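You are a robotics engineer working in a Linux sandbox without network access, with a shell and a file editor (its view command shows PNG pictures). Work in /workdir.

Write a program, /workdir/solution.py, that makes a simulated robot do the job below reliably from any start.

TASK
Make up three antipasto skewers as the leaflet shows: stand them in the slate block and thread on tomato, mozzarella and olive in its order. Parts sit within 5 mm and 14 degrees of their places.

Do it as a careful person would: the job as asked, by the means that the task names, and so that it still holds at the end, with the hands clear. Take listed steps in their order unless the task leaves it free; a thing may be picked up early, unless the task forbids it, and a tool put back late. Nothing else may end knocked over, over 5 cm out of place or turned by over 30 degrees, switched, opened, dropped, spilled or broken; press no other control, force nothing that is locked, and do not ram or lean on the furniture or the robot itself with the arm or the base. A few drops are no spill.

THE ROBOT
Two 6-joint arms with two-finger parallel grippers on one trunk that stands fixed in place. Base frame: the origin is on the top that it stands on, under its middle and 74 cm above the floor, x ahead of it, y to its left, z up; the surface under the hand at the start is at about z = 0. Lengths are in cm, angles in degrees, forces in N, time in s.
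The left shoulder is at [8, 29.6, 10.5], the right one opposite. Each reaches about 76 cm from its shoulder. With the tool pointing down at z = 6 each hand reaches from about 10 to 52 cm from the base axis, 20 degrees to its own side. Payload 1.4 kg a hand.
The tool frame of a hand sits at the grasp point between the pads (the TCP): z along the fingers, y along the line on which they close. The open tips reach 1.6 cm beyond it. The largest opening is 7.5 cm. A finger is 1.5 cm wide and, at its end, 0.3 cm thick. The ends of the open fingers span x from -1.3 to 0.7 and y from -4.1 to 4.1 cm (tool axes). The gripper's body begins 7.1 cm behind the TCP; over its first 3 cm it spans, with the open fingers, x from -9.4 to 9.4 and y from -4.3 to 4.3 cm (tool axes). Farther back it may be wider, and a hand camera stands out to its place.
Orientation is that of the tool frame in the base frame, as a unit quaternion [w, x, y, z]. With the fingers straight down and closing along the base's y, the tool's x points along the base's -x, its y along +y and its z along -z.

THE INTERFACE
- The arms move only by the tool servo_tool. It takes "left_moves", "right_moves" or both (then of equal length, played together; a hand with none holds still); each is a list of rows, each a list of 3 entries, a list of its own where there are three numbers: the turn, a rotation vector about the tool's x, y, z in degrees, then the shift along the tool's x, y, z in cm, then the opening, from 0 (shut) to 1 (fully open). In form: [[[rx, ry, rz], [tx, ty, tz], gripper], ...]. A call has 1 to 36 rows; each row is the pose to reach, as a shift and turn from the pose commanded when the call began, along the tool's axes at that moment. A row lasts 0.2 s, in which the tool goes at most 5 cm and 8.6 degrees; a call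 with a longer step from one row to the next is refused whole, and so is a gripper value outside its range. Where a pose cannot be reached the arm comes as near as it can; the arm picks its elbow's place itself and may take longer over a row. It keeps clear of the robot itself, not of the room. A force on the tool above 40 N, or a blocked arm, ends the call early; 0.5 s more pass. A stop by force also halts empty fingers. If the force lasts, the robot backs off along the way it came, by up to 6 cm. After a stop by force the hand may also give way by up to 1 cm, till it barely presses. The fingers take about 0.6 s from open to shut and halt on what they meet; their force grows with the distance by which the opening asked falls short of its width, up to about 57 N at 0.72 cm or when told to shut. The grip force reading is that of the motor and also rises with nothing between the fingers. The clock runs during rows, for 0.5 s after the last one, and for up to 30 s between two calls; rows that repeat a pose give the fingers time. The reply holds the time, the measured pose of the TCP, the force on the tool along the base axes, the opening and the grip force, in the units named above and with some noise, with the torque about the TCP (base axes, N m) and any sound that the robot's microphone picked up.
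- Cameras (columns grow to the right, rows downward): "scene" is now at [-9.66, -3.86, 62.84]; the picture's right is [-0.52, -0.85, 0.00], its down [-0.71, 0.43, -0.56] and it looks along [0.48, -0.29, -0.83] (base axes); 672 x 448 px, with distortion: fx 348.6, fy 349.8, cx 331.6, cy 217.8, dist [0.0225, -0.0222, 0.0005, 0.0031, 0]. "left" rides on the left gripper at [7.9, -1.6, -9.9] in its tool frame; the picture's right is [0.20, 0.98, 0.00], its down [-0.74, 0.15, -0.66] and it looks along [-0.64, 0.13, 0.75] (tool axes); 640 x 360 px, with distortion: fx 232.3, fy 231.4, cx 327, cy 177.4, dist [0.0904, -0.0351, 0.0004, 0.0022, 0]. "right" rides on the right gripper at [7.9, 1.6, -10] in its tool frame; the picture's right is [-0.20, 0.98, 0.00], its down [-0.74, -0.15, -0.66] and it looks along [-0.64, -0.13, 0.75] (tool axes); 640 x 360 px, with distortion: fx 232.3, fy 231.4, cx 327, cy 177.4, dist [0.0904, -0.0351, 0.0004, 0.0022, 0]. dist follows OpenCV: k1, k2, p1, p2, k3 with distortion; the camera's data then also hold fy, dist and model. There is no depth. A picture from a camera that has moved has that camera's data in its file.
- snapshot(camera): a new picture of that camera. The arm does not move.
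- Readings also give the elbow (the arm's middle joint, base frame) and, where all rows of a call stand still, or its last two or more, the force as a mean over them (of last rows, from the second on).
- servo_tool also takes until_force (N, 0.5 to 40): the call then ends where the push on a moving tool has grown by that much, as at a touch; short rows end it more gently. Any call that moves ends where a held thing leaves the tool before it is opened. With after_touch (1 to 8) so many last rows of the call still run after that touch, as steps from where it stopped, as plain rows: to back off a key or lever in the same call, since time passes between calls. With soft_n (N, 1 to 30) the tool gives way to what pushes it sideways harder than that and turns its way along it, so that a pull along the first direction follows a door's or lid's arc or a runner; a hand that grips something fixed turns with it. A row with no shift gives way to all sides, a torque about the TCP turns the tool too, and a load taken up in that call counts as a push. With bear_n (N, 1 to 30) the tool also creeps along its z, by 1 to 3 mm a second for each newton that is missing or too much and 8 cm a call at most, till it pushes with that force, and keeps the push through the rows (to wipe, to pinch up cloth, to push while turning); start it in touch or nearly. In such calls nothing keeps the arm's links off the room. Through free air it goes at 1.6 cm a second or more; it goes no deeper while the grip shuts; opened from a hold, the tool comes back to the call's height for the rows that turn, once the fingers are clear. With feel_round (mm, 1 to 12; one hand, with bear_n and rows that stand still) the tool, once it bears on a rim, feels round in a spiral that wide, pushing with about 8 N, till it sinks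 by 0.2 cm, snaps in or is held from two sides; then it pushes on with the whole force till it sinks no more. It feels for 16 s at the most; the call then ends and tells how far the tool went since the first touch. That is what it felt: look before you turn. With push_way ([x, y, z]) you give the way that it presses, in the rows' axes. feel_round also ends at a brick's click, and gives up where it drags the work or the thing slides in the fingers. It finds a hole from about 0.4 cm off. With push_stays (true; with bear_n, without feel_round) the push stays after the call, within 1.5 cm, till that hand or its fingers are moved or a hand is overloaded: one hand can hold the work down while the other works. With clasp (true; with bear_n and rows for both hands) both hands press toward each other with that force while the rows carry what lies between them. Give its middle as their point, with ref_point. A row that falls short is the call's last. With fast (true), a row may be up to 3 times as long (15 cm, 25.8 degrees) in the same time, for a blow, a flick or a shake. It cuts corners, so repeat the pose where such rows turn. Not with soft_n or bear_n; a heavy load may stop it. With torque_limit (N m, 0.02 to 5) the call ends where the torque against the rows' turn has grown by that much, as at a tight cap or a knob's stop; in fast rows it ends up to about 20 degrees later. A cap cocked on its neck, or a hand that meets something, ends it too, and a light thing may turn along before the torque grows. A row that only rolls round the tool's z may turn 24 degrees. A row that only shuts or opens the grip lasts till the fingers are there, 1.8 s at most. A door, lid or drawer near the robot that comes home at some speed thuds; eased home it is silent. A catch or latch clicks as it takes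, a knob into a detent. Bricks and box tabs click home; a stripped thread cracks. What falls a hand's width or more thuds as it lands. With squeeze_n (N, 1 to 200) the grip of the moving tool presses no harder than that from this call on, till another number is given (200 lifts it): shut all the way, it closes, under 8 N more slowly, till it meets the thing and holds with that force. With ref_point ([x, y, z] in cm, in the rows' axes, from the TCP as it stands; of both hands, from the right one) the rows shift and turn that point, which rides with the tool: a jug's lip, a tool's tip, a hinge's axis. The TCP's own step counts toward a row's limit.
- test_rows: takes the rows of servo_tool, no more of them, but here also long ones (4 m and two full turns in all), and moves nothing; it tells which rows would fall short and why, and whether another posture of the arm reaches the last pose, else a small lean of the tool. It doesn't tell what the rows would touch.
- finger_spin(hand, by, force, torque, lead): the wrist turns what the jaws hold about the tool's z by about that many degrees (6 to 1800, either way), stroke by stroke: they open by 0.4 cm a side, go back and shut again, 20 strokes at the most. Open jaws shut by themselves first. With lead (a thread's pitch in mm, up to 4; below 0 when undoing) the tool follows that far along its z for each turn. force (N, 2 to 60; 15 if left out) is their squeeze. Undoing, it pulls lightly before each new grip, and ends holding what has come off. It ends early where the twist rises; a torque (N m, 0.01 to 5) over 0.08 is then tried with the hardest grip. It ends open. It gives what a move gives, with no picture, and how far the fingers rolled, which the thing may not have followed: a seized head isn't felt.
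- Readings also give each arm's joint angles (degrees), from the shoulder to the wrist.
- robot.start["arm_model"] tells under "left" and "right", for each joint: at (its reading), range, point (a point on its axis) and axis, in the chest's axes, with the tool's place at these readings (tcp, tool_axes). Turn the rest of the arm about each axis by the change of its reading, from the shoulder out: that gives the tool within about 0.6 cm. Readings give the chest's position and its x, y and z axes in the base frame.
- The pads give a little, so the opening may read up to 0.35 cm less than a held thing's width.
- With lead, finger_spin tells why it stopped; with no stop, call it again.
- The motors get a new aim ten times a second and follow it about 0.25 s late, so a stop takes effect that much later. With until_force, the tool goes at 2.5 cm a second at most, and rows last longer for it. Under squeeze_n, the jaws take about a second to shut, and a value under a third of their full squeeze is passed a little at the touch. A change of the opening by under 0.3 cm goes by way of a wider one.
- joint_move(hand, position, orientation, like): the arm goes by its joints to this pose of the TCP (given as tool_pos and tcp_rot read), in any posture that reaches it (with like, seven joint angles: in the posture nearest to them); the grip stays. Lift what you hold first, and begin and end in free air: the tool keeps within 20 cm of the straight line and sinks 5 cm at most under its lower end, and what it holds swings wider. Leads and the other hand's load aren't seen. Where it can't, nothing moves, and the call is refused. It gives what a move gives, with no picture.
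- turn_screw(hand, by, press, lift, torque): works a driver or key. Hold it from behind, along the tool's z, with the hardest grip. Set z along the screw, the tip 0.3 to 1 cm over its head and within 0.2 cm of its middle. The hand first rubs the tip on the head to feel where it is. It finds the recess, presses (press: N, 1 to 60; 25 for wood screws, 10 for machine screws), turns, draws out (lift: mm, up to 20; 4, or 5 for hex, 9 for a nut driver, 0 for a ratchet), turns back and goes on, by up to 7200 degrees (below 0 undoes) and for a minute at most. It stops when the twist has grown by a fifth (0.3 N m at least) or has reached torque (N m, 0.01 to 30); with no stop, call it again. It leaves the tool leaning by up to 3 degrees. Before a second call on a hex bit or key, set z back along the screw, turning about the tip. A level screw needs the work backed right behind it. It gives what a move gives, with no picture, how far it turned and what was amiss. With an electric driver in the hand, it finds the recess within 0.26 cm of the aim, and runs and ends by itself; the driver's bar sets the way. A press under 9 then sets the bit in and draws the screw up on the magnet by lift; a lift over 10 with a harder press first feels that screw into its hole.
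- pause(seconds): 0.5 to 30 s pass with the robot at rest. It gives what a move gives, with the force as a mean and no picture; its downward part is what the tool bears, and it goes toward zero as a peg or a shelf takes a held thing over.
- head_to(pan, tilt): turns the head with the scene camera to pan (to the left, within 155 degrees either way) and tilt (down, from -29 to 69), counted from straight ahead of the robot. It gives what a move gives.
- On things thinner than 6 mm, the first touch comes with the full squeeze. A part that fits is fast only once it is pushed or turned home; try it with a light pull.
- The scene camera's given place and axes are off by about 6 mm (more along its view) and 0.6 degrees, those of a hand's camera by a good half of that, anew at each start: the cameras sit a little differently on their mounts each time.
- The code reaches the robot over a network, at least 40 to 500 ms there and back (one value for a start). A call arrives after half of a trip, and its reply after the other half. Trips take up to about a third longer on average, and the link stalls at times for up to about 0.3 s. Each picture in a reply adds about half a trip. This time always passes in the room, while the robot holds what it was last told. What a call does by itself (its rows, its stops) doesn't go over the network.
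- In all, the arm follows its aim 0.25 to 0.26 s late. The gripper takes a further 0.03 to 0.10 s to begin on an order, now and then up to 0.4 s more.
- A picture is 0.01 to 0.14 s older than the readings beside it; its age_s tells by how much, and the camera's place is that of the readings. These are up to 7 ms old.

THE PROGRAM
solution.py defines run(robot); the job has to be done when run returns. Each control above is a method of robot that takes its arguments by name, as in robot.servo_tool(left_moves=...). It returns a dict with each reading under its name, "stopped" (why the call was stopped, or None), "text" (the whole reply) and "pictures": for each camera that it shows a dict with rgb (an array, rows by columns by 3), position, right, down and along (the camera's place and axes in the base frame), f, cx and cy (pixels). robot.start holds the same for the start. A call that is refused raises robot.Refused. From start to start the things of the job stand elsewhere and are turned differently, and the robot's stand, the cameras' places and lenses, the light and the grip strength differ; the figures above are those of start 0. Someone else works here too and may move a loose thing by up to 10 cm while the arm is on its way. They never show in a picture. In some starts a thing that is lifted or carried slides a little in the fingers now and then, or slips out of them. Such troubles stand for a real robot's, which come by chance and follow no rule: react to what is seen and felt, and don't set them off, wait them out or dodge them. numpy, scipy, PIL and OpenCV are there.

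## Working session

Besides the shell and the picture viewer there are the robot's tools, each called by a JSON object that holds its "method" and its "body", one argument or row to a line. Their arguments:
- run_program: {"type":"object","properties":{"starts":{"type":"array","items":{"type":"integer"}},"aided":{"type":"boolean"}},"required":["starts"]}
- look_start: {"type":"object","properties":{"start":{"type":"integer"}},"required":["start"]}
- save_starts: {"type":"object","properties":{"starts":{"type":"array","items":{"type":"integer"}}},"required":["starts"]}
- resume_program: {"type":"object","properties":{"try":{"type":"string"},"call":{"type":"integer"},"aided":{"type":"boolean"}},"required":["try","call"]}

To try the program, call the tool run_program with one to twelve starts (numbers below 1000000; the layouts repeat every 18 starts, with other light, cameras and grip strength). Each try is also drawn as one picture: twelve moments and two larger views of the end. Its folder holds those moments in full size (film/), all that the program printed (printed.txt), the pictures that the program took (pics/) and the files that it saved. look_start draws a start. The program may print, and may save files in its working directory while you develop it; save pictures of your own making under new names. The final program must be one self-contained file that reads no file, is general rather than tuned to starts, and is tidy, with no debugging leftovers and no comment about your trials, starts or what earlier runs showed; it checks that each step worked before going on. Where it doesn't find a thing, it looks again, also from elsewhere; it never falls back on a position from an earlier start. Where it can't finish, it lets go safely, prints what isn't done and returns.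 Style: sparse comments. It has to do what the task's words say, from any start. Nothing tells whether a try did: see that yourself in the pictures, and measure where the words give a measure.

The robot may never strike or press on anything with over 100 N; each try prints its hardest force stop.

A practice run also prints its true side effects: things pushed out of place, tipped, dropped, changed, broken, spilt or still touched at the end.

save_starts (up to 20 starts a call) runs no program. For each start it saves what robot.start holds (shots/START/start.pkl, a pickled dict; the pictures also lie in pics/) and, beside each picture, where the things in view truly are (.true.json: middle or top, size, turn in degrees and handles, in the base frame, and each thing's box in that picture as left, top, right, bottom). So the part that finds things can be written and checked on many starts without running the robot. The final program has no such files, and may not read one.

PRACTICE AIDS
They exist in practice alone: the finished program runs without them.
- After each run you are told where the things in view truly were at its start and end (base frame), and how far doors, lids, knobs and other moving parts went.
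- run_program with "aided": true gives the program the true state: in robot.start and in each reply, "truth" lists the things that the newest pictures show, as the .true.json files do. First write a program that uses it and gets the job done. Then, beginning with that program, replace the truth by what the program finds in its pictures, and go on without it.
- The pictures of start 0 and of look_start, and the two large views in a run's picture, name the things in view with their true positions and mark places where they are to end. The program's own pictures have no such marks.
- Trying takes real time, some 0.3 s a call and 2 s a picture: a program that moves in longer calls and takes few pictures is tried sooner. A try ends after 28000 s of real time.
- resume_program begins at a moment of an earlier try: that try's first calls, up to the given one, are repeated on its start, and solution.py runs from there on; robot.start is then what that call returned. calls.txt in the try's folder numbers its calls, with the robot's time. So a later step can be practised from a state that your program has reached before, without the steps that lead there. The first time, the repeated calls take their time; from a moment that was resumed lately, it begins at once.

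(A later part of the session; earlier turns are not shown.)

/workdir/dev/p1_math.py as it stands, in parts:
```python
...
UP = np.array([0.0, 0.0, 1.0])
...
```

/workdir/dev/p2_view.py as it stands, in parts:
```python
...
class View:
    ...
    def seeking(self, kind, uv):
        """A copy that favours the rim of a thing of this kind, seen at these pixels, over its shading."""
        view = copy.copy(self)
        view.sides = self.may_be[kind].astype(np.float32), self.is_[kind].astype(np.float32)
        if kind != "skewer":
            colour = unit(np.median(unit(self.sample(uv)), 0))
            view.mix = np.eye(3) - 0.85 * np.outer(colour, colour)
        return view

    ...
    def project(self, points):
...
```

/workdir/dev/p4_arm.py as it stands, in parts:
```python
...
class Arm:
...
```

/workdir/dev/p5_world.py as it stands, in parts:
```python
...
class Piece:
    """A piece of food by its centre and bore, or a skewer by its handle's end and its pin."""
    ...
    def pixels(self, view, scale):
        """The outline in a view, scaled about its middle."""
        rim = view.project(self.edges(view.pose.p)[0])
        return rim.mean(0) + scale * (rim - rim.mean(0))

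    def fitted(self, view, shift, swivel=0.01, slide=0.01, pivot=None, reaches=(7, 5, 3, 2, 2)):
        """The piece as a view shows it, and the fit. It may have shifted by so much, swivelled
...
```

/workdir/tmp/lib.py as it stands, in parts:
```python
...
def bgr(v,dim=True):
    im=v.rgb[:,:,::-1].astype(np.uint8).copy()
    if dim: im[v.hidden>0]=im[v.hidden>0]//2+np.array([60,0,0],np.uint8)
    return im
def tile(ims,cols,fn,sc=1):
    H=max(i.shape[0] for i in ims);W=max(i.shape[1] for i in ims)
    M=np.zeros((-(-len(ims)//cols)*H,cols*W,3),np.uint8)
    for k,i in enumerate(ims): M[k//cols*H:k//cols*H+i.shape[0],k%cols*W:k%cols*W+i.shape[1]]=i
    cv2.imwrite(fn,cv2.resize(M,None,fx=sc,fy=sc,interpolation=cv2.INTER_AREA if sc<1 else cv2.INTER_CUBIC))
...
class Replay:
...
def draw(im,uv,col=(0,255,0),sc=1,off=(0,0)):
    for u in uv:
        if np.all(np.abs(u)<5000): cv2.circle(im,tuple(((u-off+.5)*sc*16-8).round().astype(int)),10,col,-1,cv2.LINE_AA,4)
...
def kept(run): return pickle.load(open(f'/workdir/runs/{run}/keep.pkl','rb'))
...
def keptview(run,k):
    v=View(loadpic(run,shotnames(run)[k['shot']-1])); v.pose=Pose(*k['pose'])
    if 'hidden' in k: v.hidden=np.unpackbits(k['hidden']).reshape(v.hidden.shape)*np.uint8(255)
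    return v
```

```bash
cd /workdir; sed -i 's/        if kind != "skewer":/        if kind in ("tomato", "olive"):/' dev/p2_view.py; sed -i 's/^SHAPES = .*/SHAPES = {"tomato": (1.55, 1.46, 1.3), "mozzarella": (1.5, 1.45, 1.25), "olive": (1.15, 1.61, 1.35)}/' dev/p3_find.py; PYTHONPATH=$PYTHONPATH:tmp python3 tmp/u6.py 015 | grep "mozz\|size"; cat > tmp/u7.py <<'E'
from lib import *
run='015_start6'; arm=Arm(Replay(run),'left'); ims=[]
for k in kept(run):
    if k['n'] in (178,180,182,186):
        v=keptview(run,k); p=Piece(k['kind'],k['point'],UP)
        c=v.project(p.point).round().astype(int); o=np.clip(c-45,0,[550,270])
        im=cv2.resize(bgr(v)[o[1]:o[1]+90,o[0]:o[0]+90],None,fx=4,fy=4,interpolation=cv2.INTER_CUBIC)
        draw(im,p.pixels(v,1),(0,0,255),4,o)
        new,fit=p.fitted(v,.3); draw(im,new.pixels(v,1),(0,255,0),4,o); print(fit.share,fit.x)
        ims.append(im)
tile(ims,4,'tmp/a.png')
E
PYTHONPATH=$PYTHONPATH:tmp python3 tmp/u7.py
```

```text
015_start0 187 mozzarella [-0.12 -0.23  1.  ] [0.08 0.15 0.13]
015_start0 214 mozzarella [-0.15 -0.28  1.  ] [0.08 0.09 0.18]
015_start0 241 mozzarella [-0.3  -0.43  1.  ] [0.01 0.06 0.27]
015_start2 237 mozzarella [-0.3  -0.14  1.  ] [0.27 0.31 0.08]
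015_start2 262 mozzarella [-0.23 -0.3   1.  ] [0.09 0.31 0.17]
015_start2 300 mozzarella [-0.33 -0.54  1.  ] [0.01 0.15 0.31]
015_start9 168 mozzarella [-0.46 -0.52  0.94] [ 1.01 -0.08  0.27]
015_start9 190 mozzarella [-0.27 -0.4   1.  ] [ 1.03 -0.17  0.24]
015_start9 213 mozzarella [-0.35 -0.32  0.94] [ 0.98 -0.13  0.17]
tomato 11 size err, used err [-0.01 -0.08  0.98] [0.13 0.12 0.03]
olive 8 size err, used err [-0.02  0.29  0.99] [0.15 0.17 0.02]
mozzarella 9 size err, used err [-0.28 -0.35  0.99] [0.1  0.12 0.02]
0.8611111111111112 [ 0.08 -0.01 -0.12  0.   -0.    0.   -0.   -0.24]
0.9444444444444444 [ 0.06 -0.03 -0.09  0.   -0.   -0.   -0.   -0.17]
0.8888888888888888 [ 0.07 -0.03 -0.08  0.   -0.    0.   -0.   -0.12]
0.5833333333333334 [ 0.37 -0.15 -0.32 -0.    0.    0.   -0.   -0.44]
```

View /workdir/tmp/a.png

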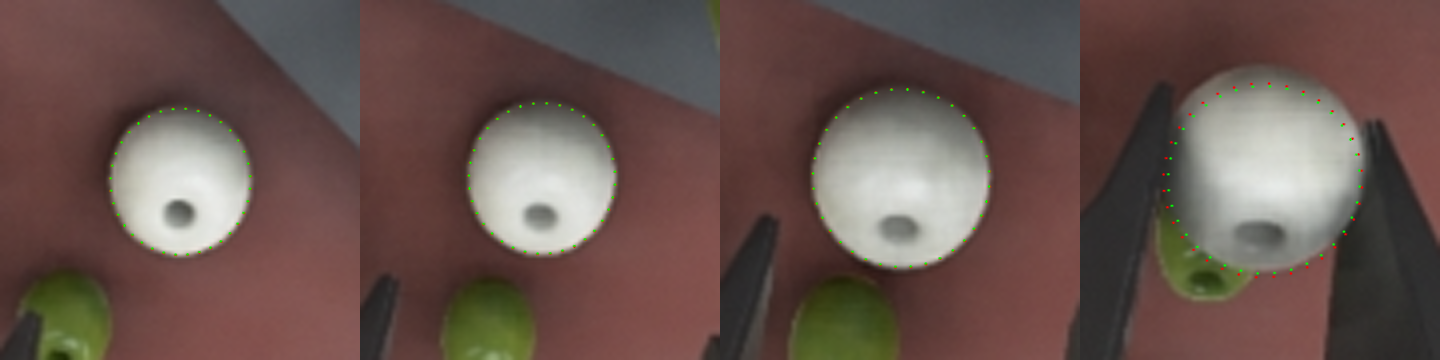

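```bash
cd /workdir; sed -i 's/        if kind in ("tomato", "olive"):/        if kind != "skewer":/' dev/p2_view.py; for f in 0.6 0.75 0.85 0.95; do sed -i "s/view.mix = np.eye(3) - .* \* np.outer(colour, colour)/view.mix = np.eye(3) - $f * np.outer(colour, colour)/" dev/p2_view.py; echo $f; PYTHONPATH=$PYTHONPATH:tmp python3 tmp/u6.py 015 | grep "size"; PYTHONPATH=$PYTHONPATH:tmp python3 tmp/u7.py | tail -2; done;  sed -i "s/view.mix = np.eye(3) - .* \* np.outer(colour, colour)/view.mix = np.eye(3) - 0.8 * np.outer(colour, colour)/" dev/p2_view.py; PYTHONPATH=$PYTHONPATH:tmp python3 tmp/u5.py 015_start2,015_start6,015_start9,015_start0 mozzarella 60:400:1 >/dev/null
```

```text
0.6
tomato 11 size err, used err [-0.03 -0.08  0.98] [0.12 0.12 0.04]
olive 8 size err, used err [0.01 0.29 0.99] [0.15 0.17 0.04]
mozzarella 9 size err, used err [-0.31 -0.35  0.81] [0.13 0.12 0.16]
0.9166666666666666 [ 0.07 -0.04 -0.08  0.   -0.    0.   -0.   -0.12]
0.6388888888888888 [ 0.38 -0.15 -0.34 -0.    0.   -0.   -0.   -0.45]
0.75
tomato 11 size err, used err [-0.01 -0.08  0.98] [0.13 0.12 0.02]
olive 8 size err, used err [-0.01  0.29  0.99] [0.15 0.17 0.02]
mozzarella 9 size err, used err [-0.22 -0.35  0.82] [0.17 0.12 0.15]
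0.9166666666666666 [ 0.08 -0.04 -0.09  0.   -0.    0.   -0.   -0.13]
0.6388888888888888 [ 0.41 -0.18 -0.36 -0.    0.    0.   -0.   -0.49]
0.85
tomato 11 size err, used err [-0.01 -0.08  0.98] [0.13 0.12 0.03]
olive 8 size err, used err [-0.02  0.29  0.99] [0.15 0.17 0.02]
mozzarella 9 size err, used err [-0.16 -0.35  0.8 ] [0.2  0.12 0.15]
0.9444444444444444 [ 0.08 -0.05 -0.09  0.   -0.   -0.   -0.   -0.14]
0.6111111111111112 [ 0.4  -0.18 -0.38 -0.    0.    0.   -0.   -0.5 ]
0.95
tomato 11 size err, used err [-0.01 -0.08  0.98] [0.13 0.12 0.04]
olive 8 size err, used err [-0.02  0.29  0.99] [0.15 0.17 0.02]
mozzarella 9 size err, used err [-0.02 -0.35  0.71] [0.42 0.12 0.2 ]
0.8888888888888888 [ 0.13 -0.1  -0.17  0.   -0.    0.   -0.   -0.24]
0.7777777777777778 [-0.29  0.09 -0.01  0.   -0.    0.   -0.    0.18]
```

View /workdir/tmp/a.png

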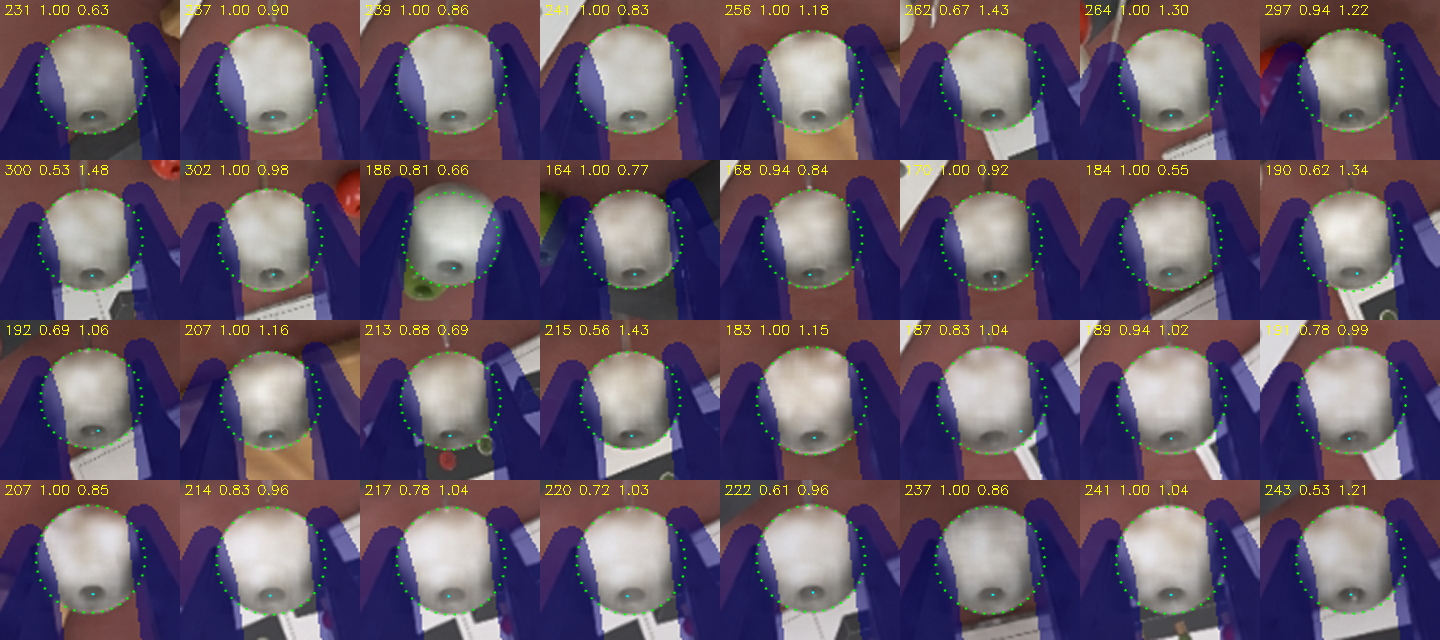

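```bash
cd /workdir && wc -l dev/*.py && cat dev/p1_math.py dev/p2_view.py
```

```text
   44 dev/base.py
    3 dev/build.py
   19 dev/cam.py
   23 dev/e1.py
   18 dev/e2.py
   28 dev/e3.py
   31 dev/e4.py
   29 dev/kin.py
   14 dev/mont.py
  119 dev/p1_math.py
  197 dev/p2_view.py
  199 dev/p3_find.py
  225 dev/p4_arm.py
  239 dev/p5_world.py
   94 dev/p6_eye.py
  470 dev/p7_job.py
   49 dev/x1.py
   65 dev/x2.py
   16 dev/x3.py
    7 dev/x4.py
   55 dev/xbase.py
 1944 total
"""Stands three skewers in the slate block and threads tomato, mozzarella and olive on them.

The head camera maps the table. The hand camera, located by the slate's outline, guides every
grasp and insertion, since the arm's own readings are some millimetres and degrees off.
Lengths are in cm, angles in degrees.
"""
import copy
import itertools

import cv2
import numpy as np
from scipy import ndimage
from scipy.optimize import least_squares
from scipy.spatial.transform import Rotation

UP = np.array([0.0, 0.0, 1.0])
DOWN = np.diag([-1.0, 1.0, -1.0])


def norm(v):
    return np.linalg.norm(v, axis=-1)


def unit(v):
    v = np.asarray(v, float)
    return v / np.maximum(norm(v), 1e-9)[..., None]


def wrap(a, period=360.0):
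    return (a + period / 2) % period - period / 2


def heading(v):
    return np.degrees(np.arctan2(v[..., 1], v[..., 0]))


def angle(a, b):
    return np.degrees(np.arccos(np.clip(np.sum(unit(a) * unit(b), -1), -1, 1)))


def about(axis, a):
    a = np.radians(np.asarray(a, float))
    M = np.zeros(a.shape + (3, 3))
    i, j = (axis + 1) % 3, (axis + 2) % 3
    M[..., axis, axis] = 1
    M[..., i, i] = M[..., j, j] = np.cos(a)
    M[..., j, i] = np.sin(a)
    M[..., i, j] = -np.sin(a)
    return M


def turn(v):
    return cv2.Rodrigues(np.radians(np.asarray(v, float)))[0]


def turn_of(R):
    return np.degrees(Rotation.from_matrix(R).as_rotvec())


def swing(a, b):
    """The shortest rotation that takes direction a to direction b."""
    return turn(unit(np.cross(a, b)) * angle(a, b))


def attitude(yaw, pitch):
    """Fingers down, leaning by pitch toward the heading yaw, away from the hand camera."""
    return about(2, yaw) @ about(1, -np.asarray(pitch, float)) @ DOWN


def across(axis):
    a = unit(np.cross(axis, UP if abs(axis[2]) < 0.9 else [1.0, 0.0, 0.0]))
    return a, np.cross(axis, a)


def ring(centre, radius, n, axis=UP):
    """Points on a circle and their tangents."""
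    a, b = across(axis)
    t = np.linspace(0, 2 * np.pi, n, endpoint=False)[:, None]
    return centre + radius * (np.cos(t) * a + np.sin(t) * b), np.cos(t) * b - np.sin(t) * a


def line(a, b, n):
    a, b = np.asarray(a, float), np.asarray(b, float)
    t = ((np.arange(n) + 0.5) / n)[:, None]
    return a + t * (b - a), np.tile(unit(b - a), (n, 1))


def joined(parts):
    return tuple(np.concatenate(p) for p in zip(*parts))


class Pose:
    def __init__(self, p, R):
        self.p, self.R = np.array(p, float), np.array(R, float)

    @staticmethod
    def flat(x, y, yaw):
        return Pose([x, y, 0.0], about(2, yaw))

    def __call__(self, points):
        return np.asarray(points, float) @ self.R.T + self.p

    def __matmul__(self, other):
        return Pose(self(other.p), self.R @ other.R)

    def local(self, points):
        return (np.asarray(points, float) - self.p) @ self.R

    def inv(self):
        return Pose(-self.p @ self.R, self.R.T)

    def shifted(self, by):
        return Pose(self.p + by, self.R)

    def nudged(self, x):
        return Pose(self.p + x[:3], turn(x[3:6]) @ self.R)

    def plan(self):
        return np.array([self.p[0], self.p[1], heading(self.R[:, 0])])


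# ---------------------------------------------------------------- pictures

class View:
    def __init__(self, pic):
        self.rgb = np.asarray(pic["rgb"], np.float32)
        self.smooth = cv2.GaussianBlur(400 * (self.rgb / 255) ** 2.2, (0, 0), 0.7)
        self.size = np.array(self.rgb.shape[1::-1])
        self.f = np.array([pic["f"], pic.get("fy", pic["f"])])
        self.centre = np.array([pic["cx"], pic["cy"]])
        self.dist = np.array(pic.get("dist", np.zeros(5)), float)
        u, _, vt = np.linalg.svd(np.array([pic["right"], pic["down"], pic["along"]], float).T)
        self.pose = Pose(pic["position"], u @ vt)
        self.hidden = np.zeros(self.rgb.shape[:2], np.uint8)
        self.mix, self.sides = np.eye(3), None
        self.classify()

    def classify(self):
        """Sorts pixels by colour, with greys as the white balance and the table as the exposure."""
        log = np.log(cv2.GaussianBlur(self.rgb, (0, 0), 0.8) + 8)
        rg, gb, light = log[..., 0] - log[..., 1], log[..., 1] - log[..., 2], log.max(2)
        grey = (np.abs(rg - 0.03) < 0.15) & (np.abs(gb - 0.01) < 0.13) & (light > 4.0)
        if grey.sum() > 500:
            rg, gb = rg - np.median(rg[grey]), gb - np.median(gb[grey])
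        table = (rg > 0.25) & (rg < 0.75) & (gb < 0.16)
        light = light - np.median(light[table] if table.sum() > 500 else light)
        plain = (rg < 0.17) & (gb < 0.22)
        self.is_ = {
            "tomato": (rg > 0.72) & (rg + 0.5 * light + 0.5 * gb > 0.95),
            "olive": (rg < 0.06) & (gb > 0.42),
            "mozzarella": plain & (light > 0.1),
            "skewer": (rg > 0.05) & (rg < 0.65) & (gb > 0.2),
            "white": plain & (gb < 0.15) & (light > 0.1),
            "slate": plain & (light < 0.1),
            "wood": (rg > 0.08) & (rg < 0.45) & (gb > 0.2) & (light > 0.1),
            "table": (rg > 0.2) & (rg < 0.8) & (gb < 0.2),
        }
        self.may_be = {"tomato": rg > 0.68, "olive": (rg < 0.12) & (gb > 0.25), "skewer": self.is_["skewer"],
                       "mozzarella": (rg < 0.25) & (gb < 0.3) & (light > -0.5)}

    def at(self, pose):
        view = copy.copy(self)
        view.pose = pose
        return view

    def unmasked(self):
        view = copy.copy(self)
        view.hidden = np.zeros_like(self.hidden)
        return view

    def seeking(self, kind, uv):
        """A copy that favours the rim of a thing of this kind, seen at these pixels, over its shading."""
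        view = copy.copy(self)
        view.sides = self.may_be[kind].astype(np.float32), self.is_[kind].astype(np.float32)
        if kind != "skewer":
            colour = unit(np.median(unit(self.sample(uv)), 0))
            view.mix = np.eye(3) - 0.8 * np.outer(colour, colour)
        return view

    def without(self, rods=(), hulls=()):
        """A copy in which these rods (end, end, radius) and convex bodies count as hidden."""
        view = copy.copy(self)
        view.hidden = self.hidden.copy()
        for a, b, r in rods:
            ends = np.array([a, b])
            if np.all(self.pose.local(ends)[:, 2] > r + 0.5) and angle(ends - self.pose.p, self.pose.R[:, 2]).min() < 70:
                view.hide(np.concatenate([ring(c, r, 10, unit(c - self.pose.p))[0] for c in ends]), 1)
        for points in hulls:
            view.hide(points, 3)
        return view

    def share(self, uv, *colours):
        """How many of these pixels, as far as they are shown, have one of the colours."""
        uv = uv[self.shows(uv, 0)].round().astype(int)
        return np.any([self.is_[c][uv[:, 1], uv[:, 0]] for c in colours], 0).sum() / max(len(uv), 1)

    def project(self, points):
        q = self.pose.local(points)
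        z = np.maximum(q[..., 2], 0.05)
        x, y = q[..., 0] / z, q[..., 1] / z
        r2 = np.minimum(x * x + y * y, 2.6)
        k1, k2, p1, p2, k3 = self.dist
        g = 1 + r2 * (k1 + r2 * (k2 + r2 * k3))
        xc, yc = np.clip(x, -2, 2), np.clip(y, -2, 2)
        u = x * g + 2 * p1 * xc * yc + p2 * (r2 + 2 * xc * xc)
        v = y * g + p1 * (r2 + 2 * yc * yc) + 2 * p2 * xc * yc
        return np.stack([u, v], -1) * self.f + self.centre

    def ray(self, uv):
        uv = np.asarray(uv, float)
        n = cv2.undistortPoints(((uv - self.centre) / self.f).reshape(-1, 1, 2), np.eye(3), self.dist)
        d = np.c_[n.reshape(-1, 2), np.ones(len(n))] @ self.pose.R.T
        return unit(d).reshape(uv.shape[:-1] + (3,))

    def on_level(self, uv, z):
        d = self.ray(uv)
        return self.pose.p + d * (z - self.pose.p[2]) / np.minimum(d[..., 2:], -1e-3)

    def sample(self, uv, image=None):
        image = self.smooth if image is None else image
        uv = np.asarray(uv, np.float32)
        flat = np.clip(uv.reshape(-1, 2), -9, 2000)
        pad = np.zeros((-len(flat) % 512, 2), np.float32)
        grid = np.concatenate([flat, pad]).reshape(-1, 512, 2)
        out = cv2.remap(image, grid, None, cv2.INTER_LINEAR, borderMode=cv2.BORDER_REPLICATE)
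        return out.reshape((-1,) + image.shape[2:])[:len(flat)].reshape(uv.shape[:-1] + image.shape[2:])

    def shows(self, uv, border=3):
        inside = np.all((uv > border) & (uv < self.size - 1 - border), -1)
        return inside & (self.sample(uv, self.hidden) == 0)

    def hide(self, points, grow=0):
        points = np.asarray(points, float)
        points = points[self.pose.local(points)[:, 2] > 0.5]
        if len(points) < 2:
            return
        hull = cv2.convexHull(np.clip(self.project(points), -3000, 3000).round().astype(np.int32))
        cv2.fillConvexPoly(self.hidden, hull, 255)
        if grow:
            cv2.polylines(self.hidden, [hull], True, 255, 2 * grow + 1)

    def outline(self, points, tangents):
        uv = self.project(points)
        t = unit(self.project(points + 0.01 * tangents) - uv)
        return uv, np.stack([t[:, 1], -t[:, 0]], -1)


def find_edges(view, uv, normal, reach):
    """Offset along each normal to the colour edge next to it, and that edge's strength."""
    t = np.arange(-reach - 1.0, reach + 1.01, 0.5)
    along = normal[:, ::-1] * [1, -1]
    spots = uv[:, None] + t[:, None] * normal[:, None]
    profile = sum(view.sample(spots + s * along[:, None]) for s in (-0.8, 0, 0.8)) / 3
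    slope = norm((profile[:, 2:] - profile[:, :-2]) @ view.mix) / (profile[:, 1:-1].mean((1, 2))[:, None] + 8)
    t = t[1:-1]
    peak = (slope[:, 1:-1] >= slope[:, :-2]) & (slope[:, 1:-1] >= slope[:, 2:])
    strength = peak * slope[:, 1:-1]
    if view.sides:
        deep, inner, outer = (view.sample(spots[:, 2:-2] + s * normal[:, None], view.sides[s > 0]) for s in (-2.5, -1.5, 2.5))
        strength = strength * (0.15 + 0.85 * np.maximum(deep, inner)) * (1 - 0.9 * outer)
    k = np.argmax(strength * np.exp(-0.5 * (t[1:-1] / reach) ** 2), 1) + 1
    rows = np.arange(len(uv))
    a, b, c = slope[rows, k - 1], slope[rows, k], slope[rows, k + 1]
    offset = t[k] + 0.25 * np.clip((a - c) / np.minimum(a - 2 * b + c, -1e-9), -1, 1)
    return offset, strength[rows, k - 1]


class Fit:
    """Moves the parameters x till outline(x), pixels and normals, lies on edges in the view.

    The prior has the given mean and spread, a covariance or a list of deviations."""

    def __init__(self, view, outline, mean, spread, reaches=(6, 4, 3, 2, 2), start=None):
        mean, spread = np.array(mean, float), np.array(spread, float)
        self.cov = spread if spread.ndim == 2 else np.diag(spread ** 2)
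        prior = np.linalg.inv(self.cov)
        self.x = x = np.array(mean if start is None else start, float)
        self.seen, self.count, self.share, self.surprise = 0, 0, 0.0, 0.0
        for reach in reaches:
            uv, normal = outline(x)
            seen = view.shows(uv)
            if seen.sum() < 6:
                return
            J = np.stack([np.sum((outline(x + 1e-3 * e)[0] - uv) * normal, 1) / 1e-3
                          for e in np.eye(len(x))], 1)[seen]
            offset, strength = find_edges(view, uv[seen], normal[seen], reach)
            trust = np.clip(strength / 0.04 - 0.6, 0, 1)
            step = np.zeros(len(x))
            for scale in np.geomspace(reach, max(reach / 5, 0.5), 5):
                w = trust / (1 + ((offset - J @ step) / scale) ** 2) ** 2 / 0.4 ** 2
                H = J.T @ (w[:, None] * J) + prior
                step = np.linalg.solve(H, J.T @ (w * offset) + prior @ (mean - x))
            x += step
        self.seen, self.count = int(seen.sum()), int(np.sum((np.abs(offset - J @ step) < 0.9) & (trust > 0.3)))
        self.share = self.count / self.seen
        self.cov = np.linalg.inv(H)
        self.surprise = float(np.sqrt((x - mean) @ prior @ (x - mean)))


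def block_edges(size, eye, step=0.5):
    """Visible edges of a box that stands on the origin, seen from eye."""
    half = np.array(size[:2]) / 2
    corners = half * np.array([[1, 1], [-1, 1], [-1, -1], [1, -1]])
    parts = []
    for a, b in zip(corners, np.roll(corners, -1, 0)):
        n = round(norm(b - a) / step)
        facing = np.dot(eye[:2] - a, unit(a + b)) / max(eye[2], 1.0)
        if not 0 < facing < 0.15:
            parts.append(line([*a, size[2]], [*b, size[2]], n))
        if facing > 0.15:
            parts.append(line([*a, 0], [*b, 0], n // 2))
    return joined(parts)


def box_corners(lo, hi):
    return np.array(list(itertools.product(*zip(lo, hi))), float)
```

```bash
cd /workdir && cat dev/p3_find.py
```

```text
# ---------------------------------------------------------------- the things and how to find them

SLATE, HOLDER, BOARD = (23.0, 8.0, 2.7), (16.0, 5.0, 2.2), (18.0, 18.0, 1.2)
BLOCKS = {"slate": SLATE, "holder": HOLDER, "board": BOARD}
COLOURS = {"slate": "slate", "holder": "white", "board": "wood"}
SLATE_HOLES, HOLDER_HOLES, HOLE_RADIUS = (-7.5, 0.0, 7.5), (-5.5, 0.0, 5.5), 0.745
SLATE_FLOOR, HOLDER_FLOOR = 1.0, 0.6
HANDLE_RADIUS, FOOT_RADIUS, HANDLE_LENGTH, SKEWER_LENGTH = 0.7, 0.62, 3.5, 13.4
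LEAFLET_FACE = np.array([[-21, -9.65, 0], [21, -9.65, 0], [21, 5.4, 26.4], [-21, 5.4, 26.4]])
LEAFLET_FOOT = np.array([[-21, -9.65, 0], [21, -9.65, 0], [21, 9.65, 0], [-21, 9.65, 0]])

# Spheroids with cut ends: radius, half axis along the bore, half height.
SHAPES = {"tomato": (1.55, 1.46, 1.3), "mozzarella": (1.5, 1.45, 1.25), "olive": (1.15, 1.61, 1.35)}

# The leaflet's steps 3 to 5: what goes on each skewer along the slate, lowest layer first.
LAYERS = (("tomato", "olive", "tomato"),
          ("mozzarella", "mozzarella", "mozzarella"),
          ("olive", "tomato", "olive"))

CELL = 0.5
GRID = np.stack(np.meshgrid(np.arange(-35, 100, CELL), np.arange(-90, 90, CELL), indexing="ij"), -1)


def colour_map(views, colour, level):
    """Seen from above: 1 where the views show a block of this colour and height, -1 where not, else 0."""
    top, foot = (np.dstack([GRID, np.full(GRID.shape[:2], z)]) for z in (level, 0.3))
    total, count = np.zeros((2,) + GRID.shape[:2], np.float32)
    for view in views:
        uv = view.project(top)
        seen = view.shows(uv)
        bare = view.sample(view.project(foot), (view.is_["table"] & ~view.is_[colour]).astype(np.float32))
        total += seen * (2 * view.sample(uv, view.is_[colour].astype(np.float32)) * (1 - bare) - 1)
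        count += seen
    return total / np.maximum(count, 1)


def find_block(views, size, colour, allowed=None, rim=2.0):
    """The plan (x, y, yaw) of the best rectangle of this colour, and its score, 1 at the most."""
    chart = colour_map(views, colour, size[2])
    if allowed is not None:
        chart[~allowed] = np.minimum(chart[~allowed], 0)
    n = int((np.hypot(*size[:2]) / 2 + rim) / CELL) + 1
    cells = np.stack(np.meshgrid(*[np.arange(-n, n + 1) * CELL] * 2, indexing="ij"), -1)
    best = None, -1.0
    for yaw in np.arange(0, 90 if size[0] == size[1] else 180, 4.0):
        out = (np.abs(cells @ about(2, yaw)[:2, :2]) - np.array(size[:2]) / 2).max(-1)
        inner, outer = out < 0, (out >= 0) & (out < rim)
        kernel = (inner / inner.sum() - outer / outer.sum()).astype(np.float32) / 2
        score = cv2.filter2D(chart, -1, kernel, borderType=cv2.BORDER_CONSTANT)
        k = np.unravel_index(score.argmax(), score.shape)
        if score[k] > best[1]:
            best = np.r_[GRID[k], yaw], float(score[k])
    return best


def edges_of(name, plan, view):
    """The edges of a block or the leaflet that the view may show, in the thing's own frame."""
    if name == "leaflet":
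        return joined([line(a, b, 30) for a, b in zip(LEAFLET_FACE, np.roll(LEAFLET_FACE, -1, 0))])
    parts = [block_edges(BLOCKS[name], Pose.flat(*plan).local(view.pose.p))]
    if name == "slate":
        parts += [ring(np.array([x, 0, SLATE[2]]), HOLE_RADIUS, 16) for x in SLATE_HOLES]
    return joined(parts)


def refine_plan(view, name, plan, spread):
    points, tangents = edges_of(name, plan, view)

    def outline(x):
        pose = Pose.flat(*x)
        return view.outline(pose(points), tangents @ pose.R.T)

    return Fit(view, outline, plan, [spread, spread, 2 * spread], (9, 6, 4, 3, 2, 2))


def printed(view):
    """1 where the view shows white paper with print on it, else -1."""
    white = view.is_["white"].astype(np.uint8)
    grey = view.rgb.min(2)
    paper = cv2.morphologyEx(grey, cv2.MORPH_CLOSE, np.ones((13, 13)))
    sheet = cv2.morphologyEx(white, cv2.MORPH_CLOSE, np.ones((13, 13))) > 0
    ink = cv2.GaussianBlur(((grey < 0.7 * paper) & sheet).astype(np.float32), (0, 0), 7)
    return cv2.GaussianBlur(2 * sheet * np.clip(ink / 0.04, 0.2, 1).astype(np.float32) - 1, (0, 0), 2)


def leaflet_score(views, images, plans):
    u, v = (g.reshape(-1, 1) for g in np.meshgrid(np.linspace(0.03, 0.97, 11), np.linspace(0.05, 0.95, 7)))
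    t = np.linspace(0, 1, 9)[:, None]
    a, b, c, d = LEAFLET_FACE
    face = a + u * (b - a) + v * (d - a)
    down, side = unit(a - d) * 2, np.array([2, 0, 0])
    rim = np.concatenate([a + t * (b - a) + down, a + t * (b - a) + 2 * down, d + t * (c - d) - down,
                          (a + t * (d - a) - side)[3:], (b + t * (c - b) + side)[3:]])
    weights = np.r_[np.full(len(face), 0.6 / len(face)), np.full(len(rim), -0.4 / len(rim))]
    points = np.einsum("nij,mj->nmi", about(2, plans[:, 2]), np.r_[face, rim])
    points[..., :2] += plans[:, None, :2]
    total, count = np.zeros((2,) + points.shape[:2])
    for view, image in zip(views, images):
        uv = view.project(points)
        seen = view.shows(uv)
        total += seen * view.sample(uv, image)
        count += seen
    return (total / np.maximum(count, 1)) @ weights


def find_leaflet(views):
    """The plan of the leaflet's stand, its face toward the camera, and a score."""
    images = [printed(view) for view in views]
    plans = np.array(list(itertools.product(np.arange(-20, 95, 5.0), np.arange(-80, 81, 5.0),
                                            np.arange(-180, 180, 12.0))))
    plans = plans[np.abs(wrap(heading(plans[:, :2] - views[0].pose.p[:2]) - 90 - plans[:, 2])) < 62]
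    plans = plans[np.argsort(-leaflet_score(views, images, plans))[:8]]
    steps = np.array(list(itertools.product((-1, 0, 1), repeat=3))) * [1, 1, 2.5]
    for size in (3, 2, 2, 1, 1, 1, 0.5, 0.5):
        tries = plans[:, None] + size * steps
        score = leaflet_score(views, images, tries.reshape(-1, 3)).reshape(len(plans), -1)
        plans = tries[np.arange(len(plans)), score.argmax(1)]
    return plans[score.max(1).argmax()], float(score.max())


def food_edges(kind, centre, axis, eye, n=36):
    """Points and tangents of a piece's silhouette."""
    a, c, h = SHAPES[kind]
    sight = unit(centre - eye)
    side = ring(np.zeros(3), 1.0, n, sight)[0]
    lean = np.full((n, 1), a / norm(centre - eye))
    for _ in range(2):
        normal = side * np.sqrt(1 - lean ** 2) - sight * lean
        up = normal @ axis
        flat = normal - up[:, None] * axis
        z = np.clip(c * c * up / np.hypot(a * norm(flat), c * up), -h, h)
        rim = (a * np.sqrt(1 - (z / c) ** 2))[:, None] * unit(flat) + z[:, None] * axis
        lean = np.sum(rim * normal, 1)[:, None] / norm(centre - eye)
    return centre + rim, unit(np.cross(normal, centre + rim - eye))


def handle_edges(foot, axis, eye, sunk=0.0):
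    """Points and tangents of a handle's silhouette, but for the part sunk in a hole."""
    side = unit(np.cross(axis, foot - eye))
    front = np.cross(side, axis) * np.sign(np.dot(np.cross(side, axis), eye - foot))
    top = foot + HANDLE_LENGTH * axis
    parts = [line(foot + (sunk + 0.15) * axis + out, top + out, 12) for out in np.outer([-1, 1], HANDLE_RADIUS * side)]
    t = np.radians(np.linspace(-65, 65, 9))[:, None]
    for centre, out, r in [(top, -front, HANDLE_RADIUS)] + [(foot, front, FOOT_RADIUS)] * (sunk == 0):
        parts.append((centre + r * (np.cos(t) * out + np.sin(t) * side), np.cos(t) * side - np.sin(t) * out))
    return joined(parts)


def half_height(kind, axis):
    """How far a piece with its bore along this axis reaches below its centre."""
    a, c, h = SHAPES[kind]
    up = np.abs(axis[..., 2])
    flat = np.sqrt(np.maximum(1 - up ** 2, 0))
    z = np.minimum(c * c * up / np.hypot(a * flat, c * up), h)
    return a * np.sqrt(1 - (z / c) ** 2) * flat + z * up


def find_bore(view, piece, near=None):
    """The direction in which a piece's bore shows as a dark pit, and that pit's contrast.
    With near, only directions close to that one are tried."""
    rim = cv2.convexHull(piece.pixels(view, 1.0).round().astype(np.int32))
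    body = cv2.fillConvexPoly(np.zeros_like(view.hidden), rim, 1) * (view.hidden == 0)
    light = view.smooth.max(2) - (piece.kind != "mozzarella") * view.smooth.min(2)
    light = np.log(np.minimum(light, np.percentile(view.sample(piece.pixels(view, 0.5), light), 80)) + 4) * body
    size = 2 * int(0.6 * view.f[0] / max(view.pose.local(piece.point)[2], 8)) + 1
    pits = cv2.morphologyEx(light, cv2.MORPH_BLACKHAT, cv2.getStructuringElement(cv2.MORPH_ELLIPSE, (size, size))) * body
    best = unit(view.pose.p - piece.point) if near is None else near
    t = np.linspace(0, 2 * np.pi, 8, endpoint=False)[:, None, None]
    for span, n in ((3.0 if near is None else 0.2, 61), (0.08, 9)):
        a, b = across(best)
        x, y = (g.reshape(-1, 1) for g in np.meshgrid(*[np.linspace(-span, span, n)] * 2))
        axes = unit(best + x * a + y * b)[np.hypot(x, y)[:, 0] <= span]
        u = unit(np.cross(axes, a))
        circle = np.cos(t) * u + np.sin(t) * np.cross(axes, u)
        middle = piece.point + (SHAPES[piece.kind][2] - 0.08) * axes
        dark = sum(view.sample(view.project(middle + r * circle), pits).mean(0) for r in (0.1, 0.25)) / 2
        best = axes[dark.argmax()]
    return best, float(dark.max())


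def food_blobs(view, kind, reach):
    """Pixels at the middle of blobs with this food's colour and about its size on the table."""
    mask = view.is_[kind] & (view.hidden == 0)
    holes, n = ndimage.label(~mask)
    mask |= (np.bincount(holes.ravel()) < 350)[holes]
    depth = cv2.distanceTransform(mask.astype(np.uint8), cv2.DIST_L2, 5)
    depth = cv2.GaussianBlur(depth, (0, 0), 1.0)
    rows, cols = np.nonzero((depth > 1.3) & (depth == cv2.dilate(depth, np.ones((7, 7)))))
    found = []
    for row, col in sorted(zip(rows, cols), key=lambda k: -depth[k]):
        uv = np.array([col, row], float)
        point = view.pose.local(view.on_level(uv, 1.5))
        radius = view.f[0] * SHAPES[kind][0] / max(point[2], 1)
        fresh = all(norm(uv - other) > 1.3 * radius for other in found)
        if fresh and 0.5 * radius < depth[row, col] + 0.8 < 1.5 * radius and norm(point) < reach:
            found.append(uv)
    return found
```

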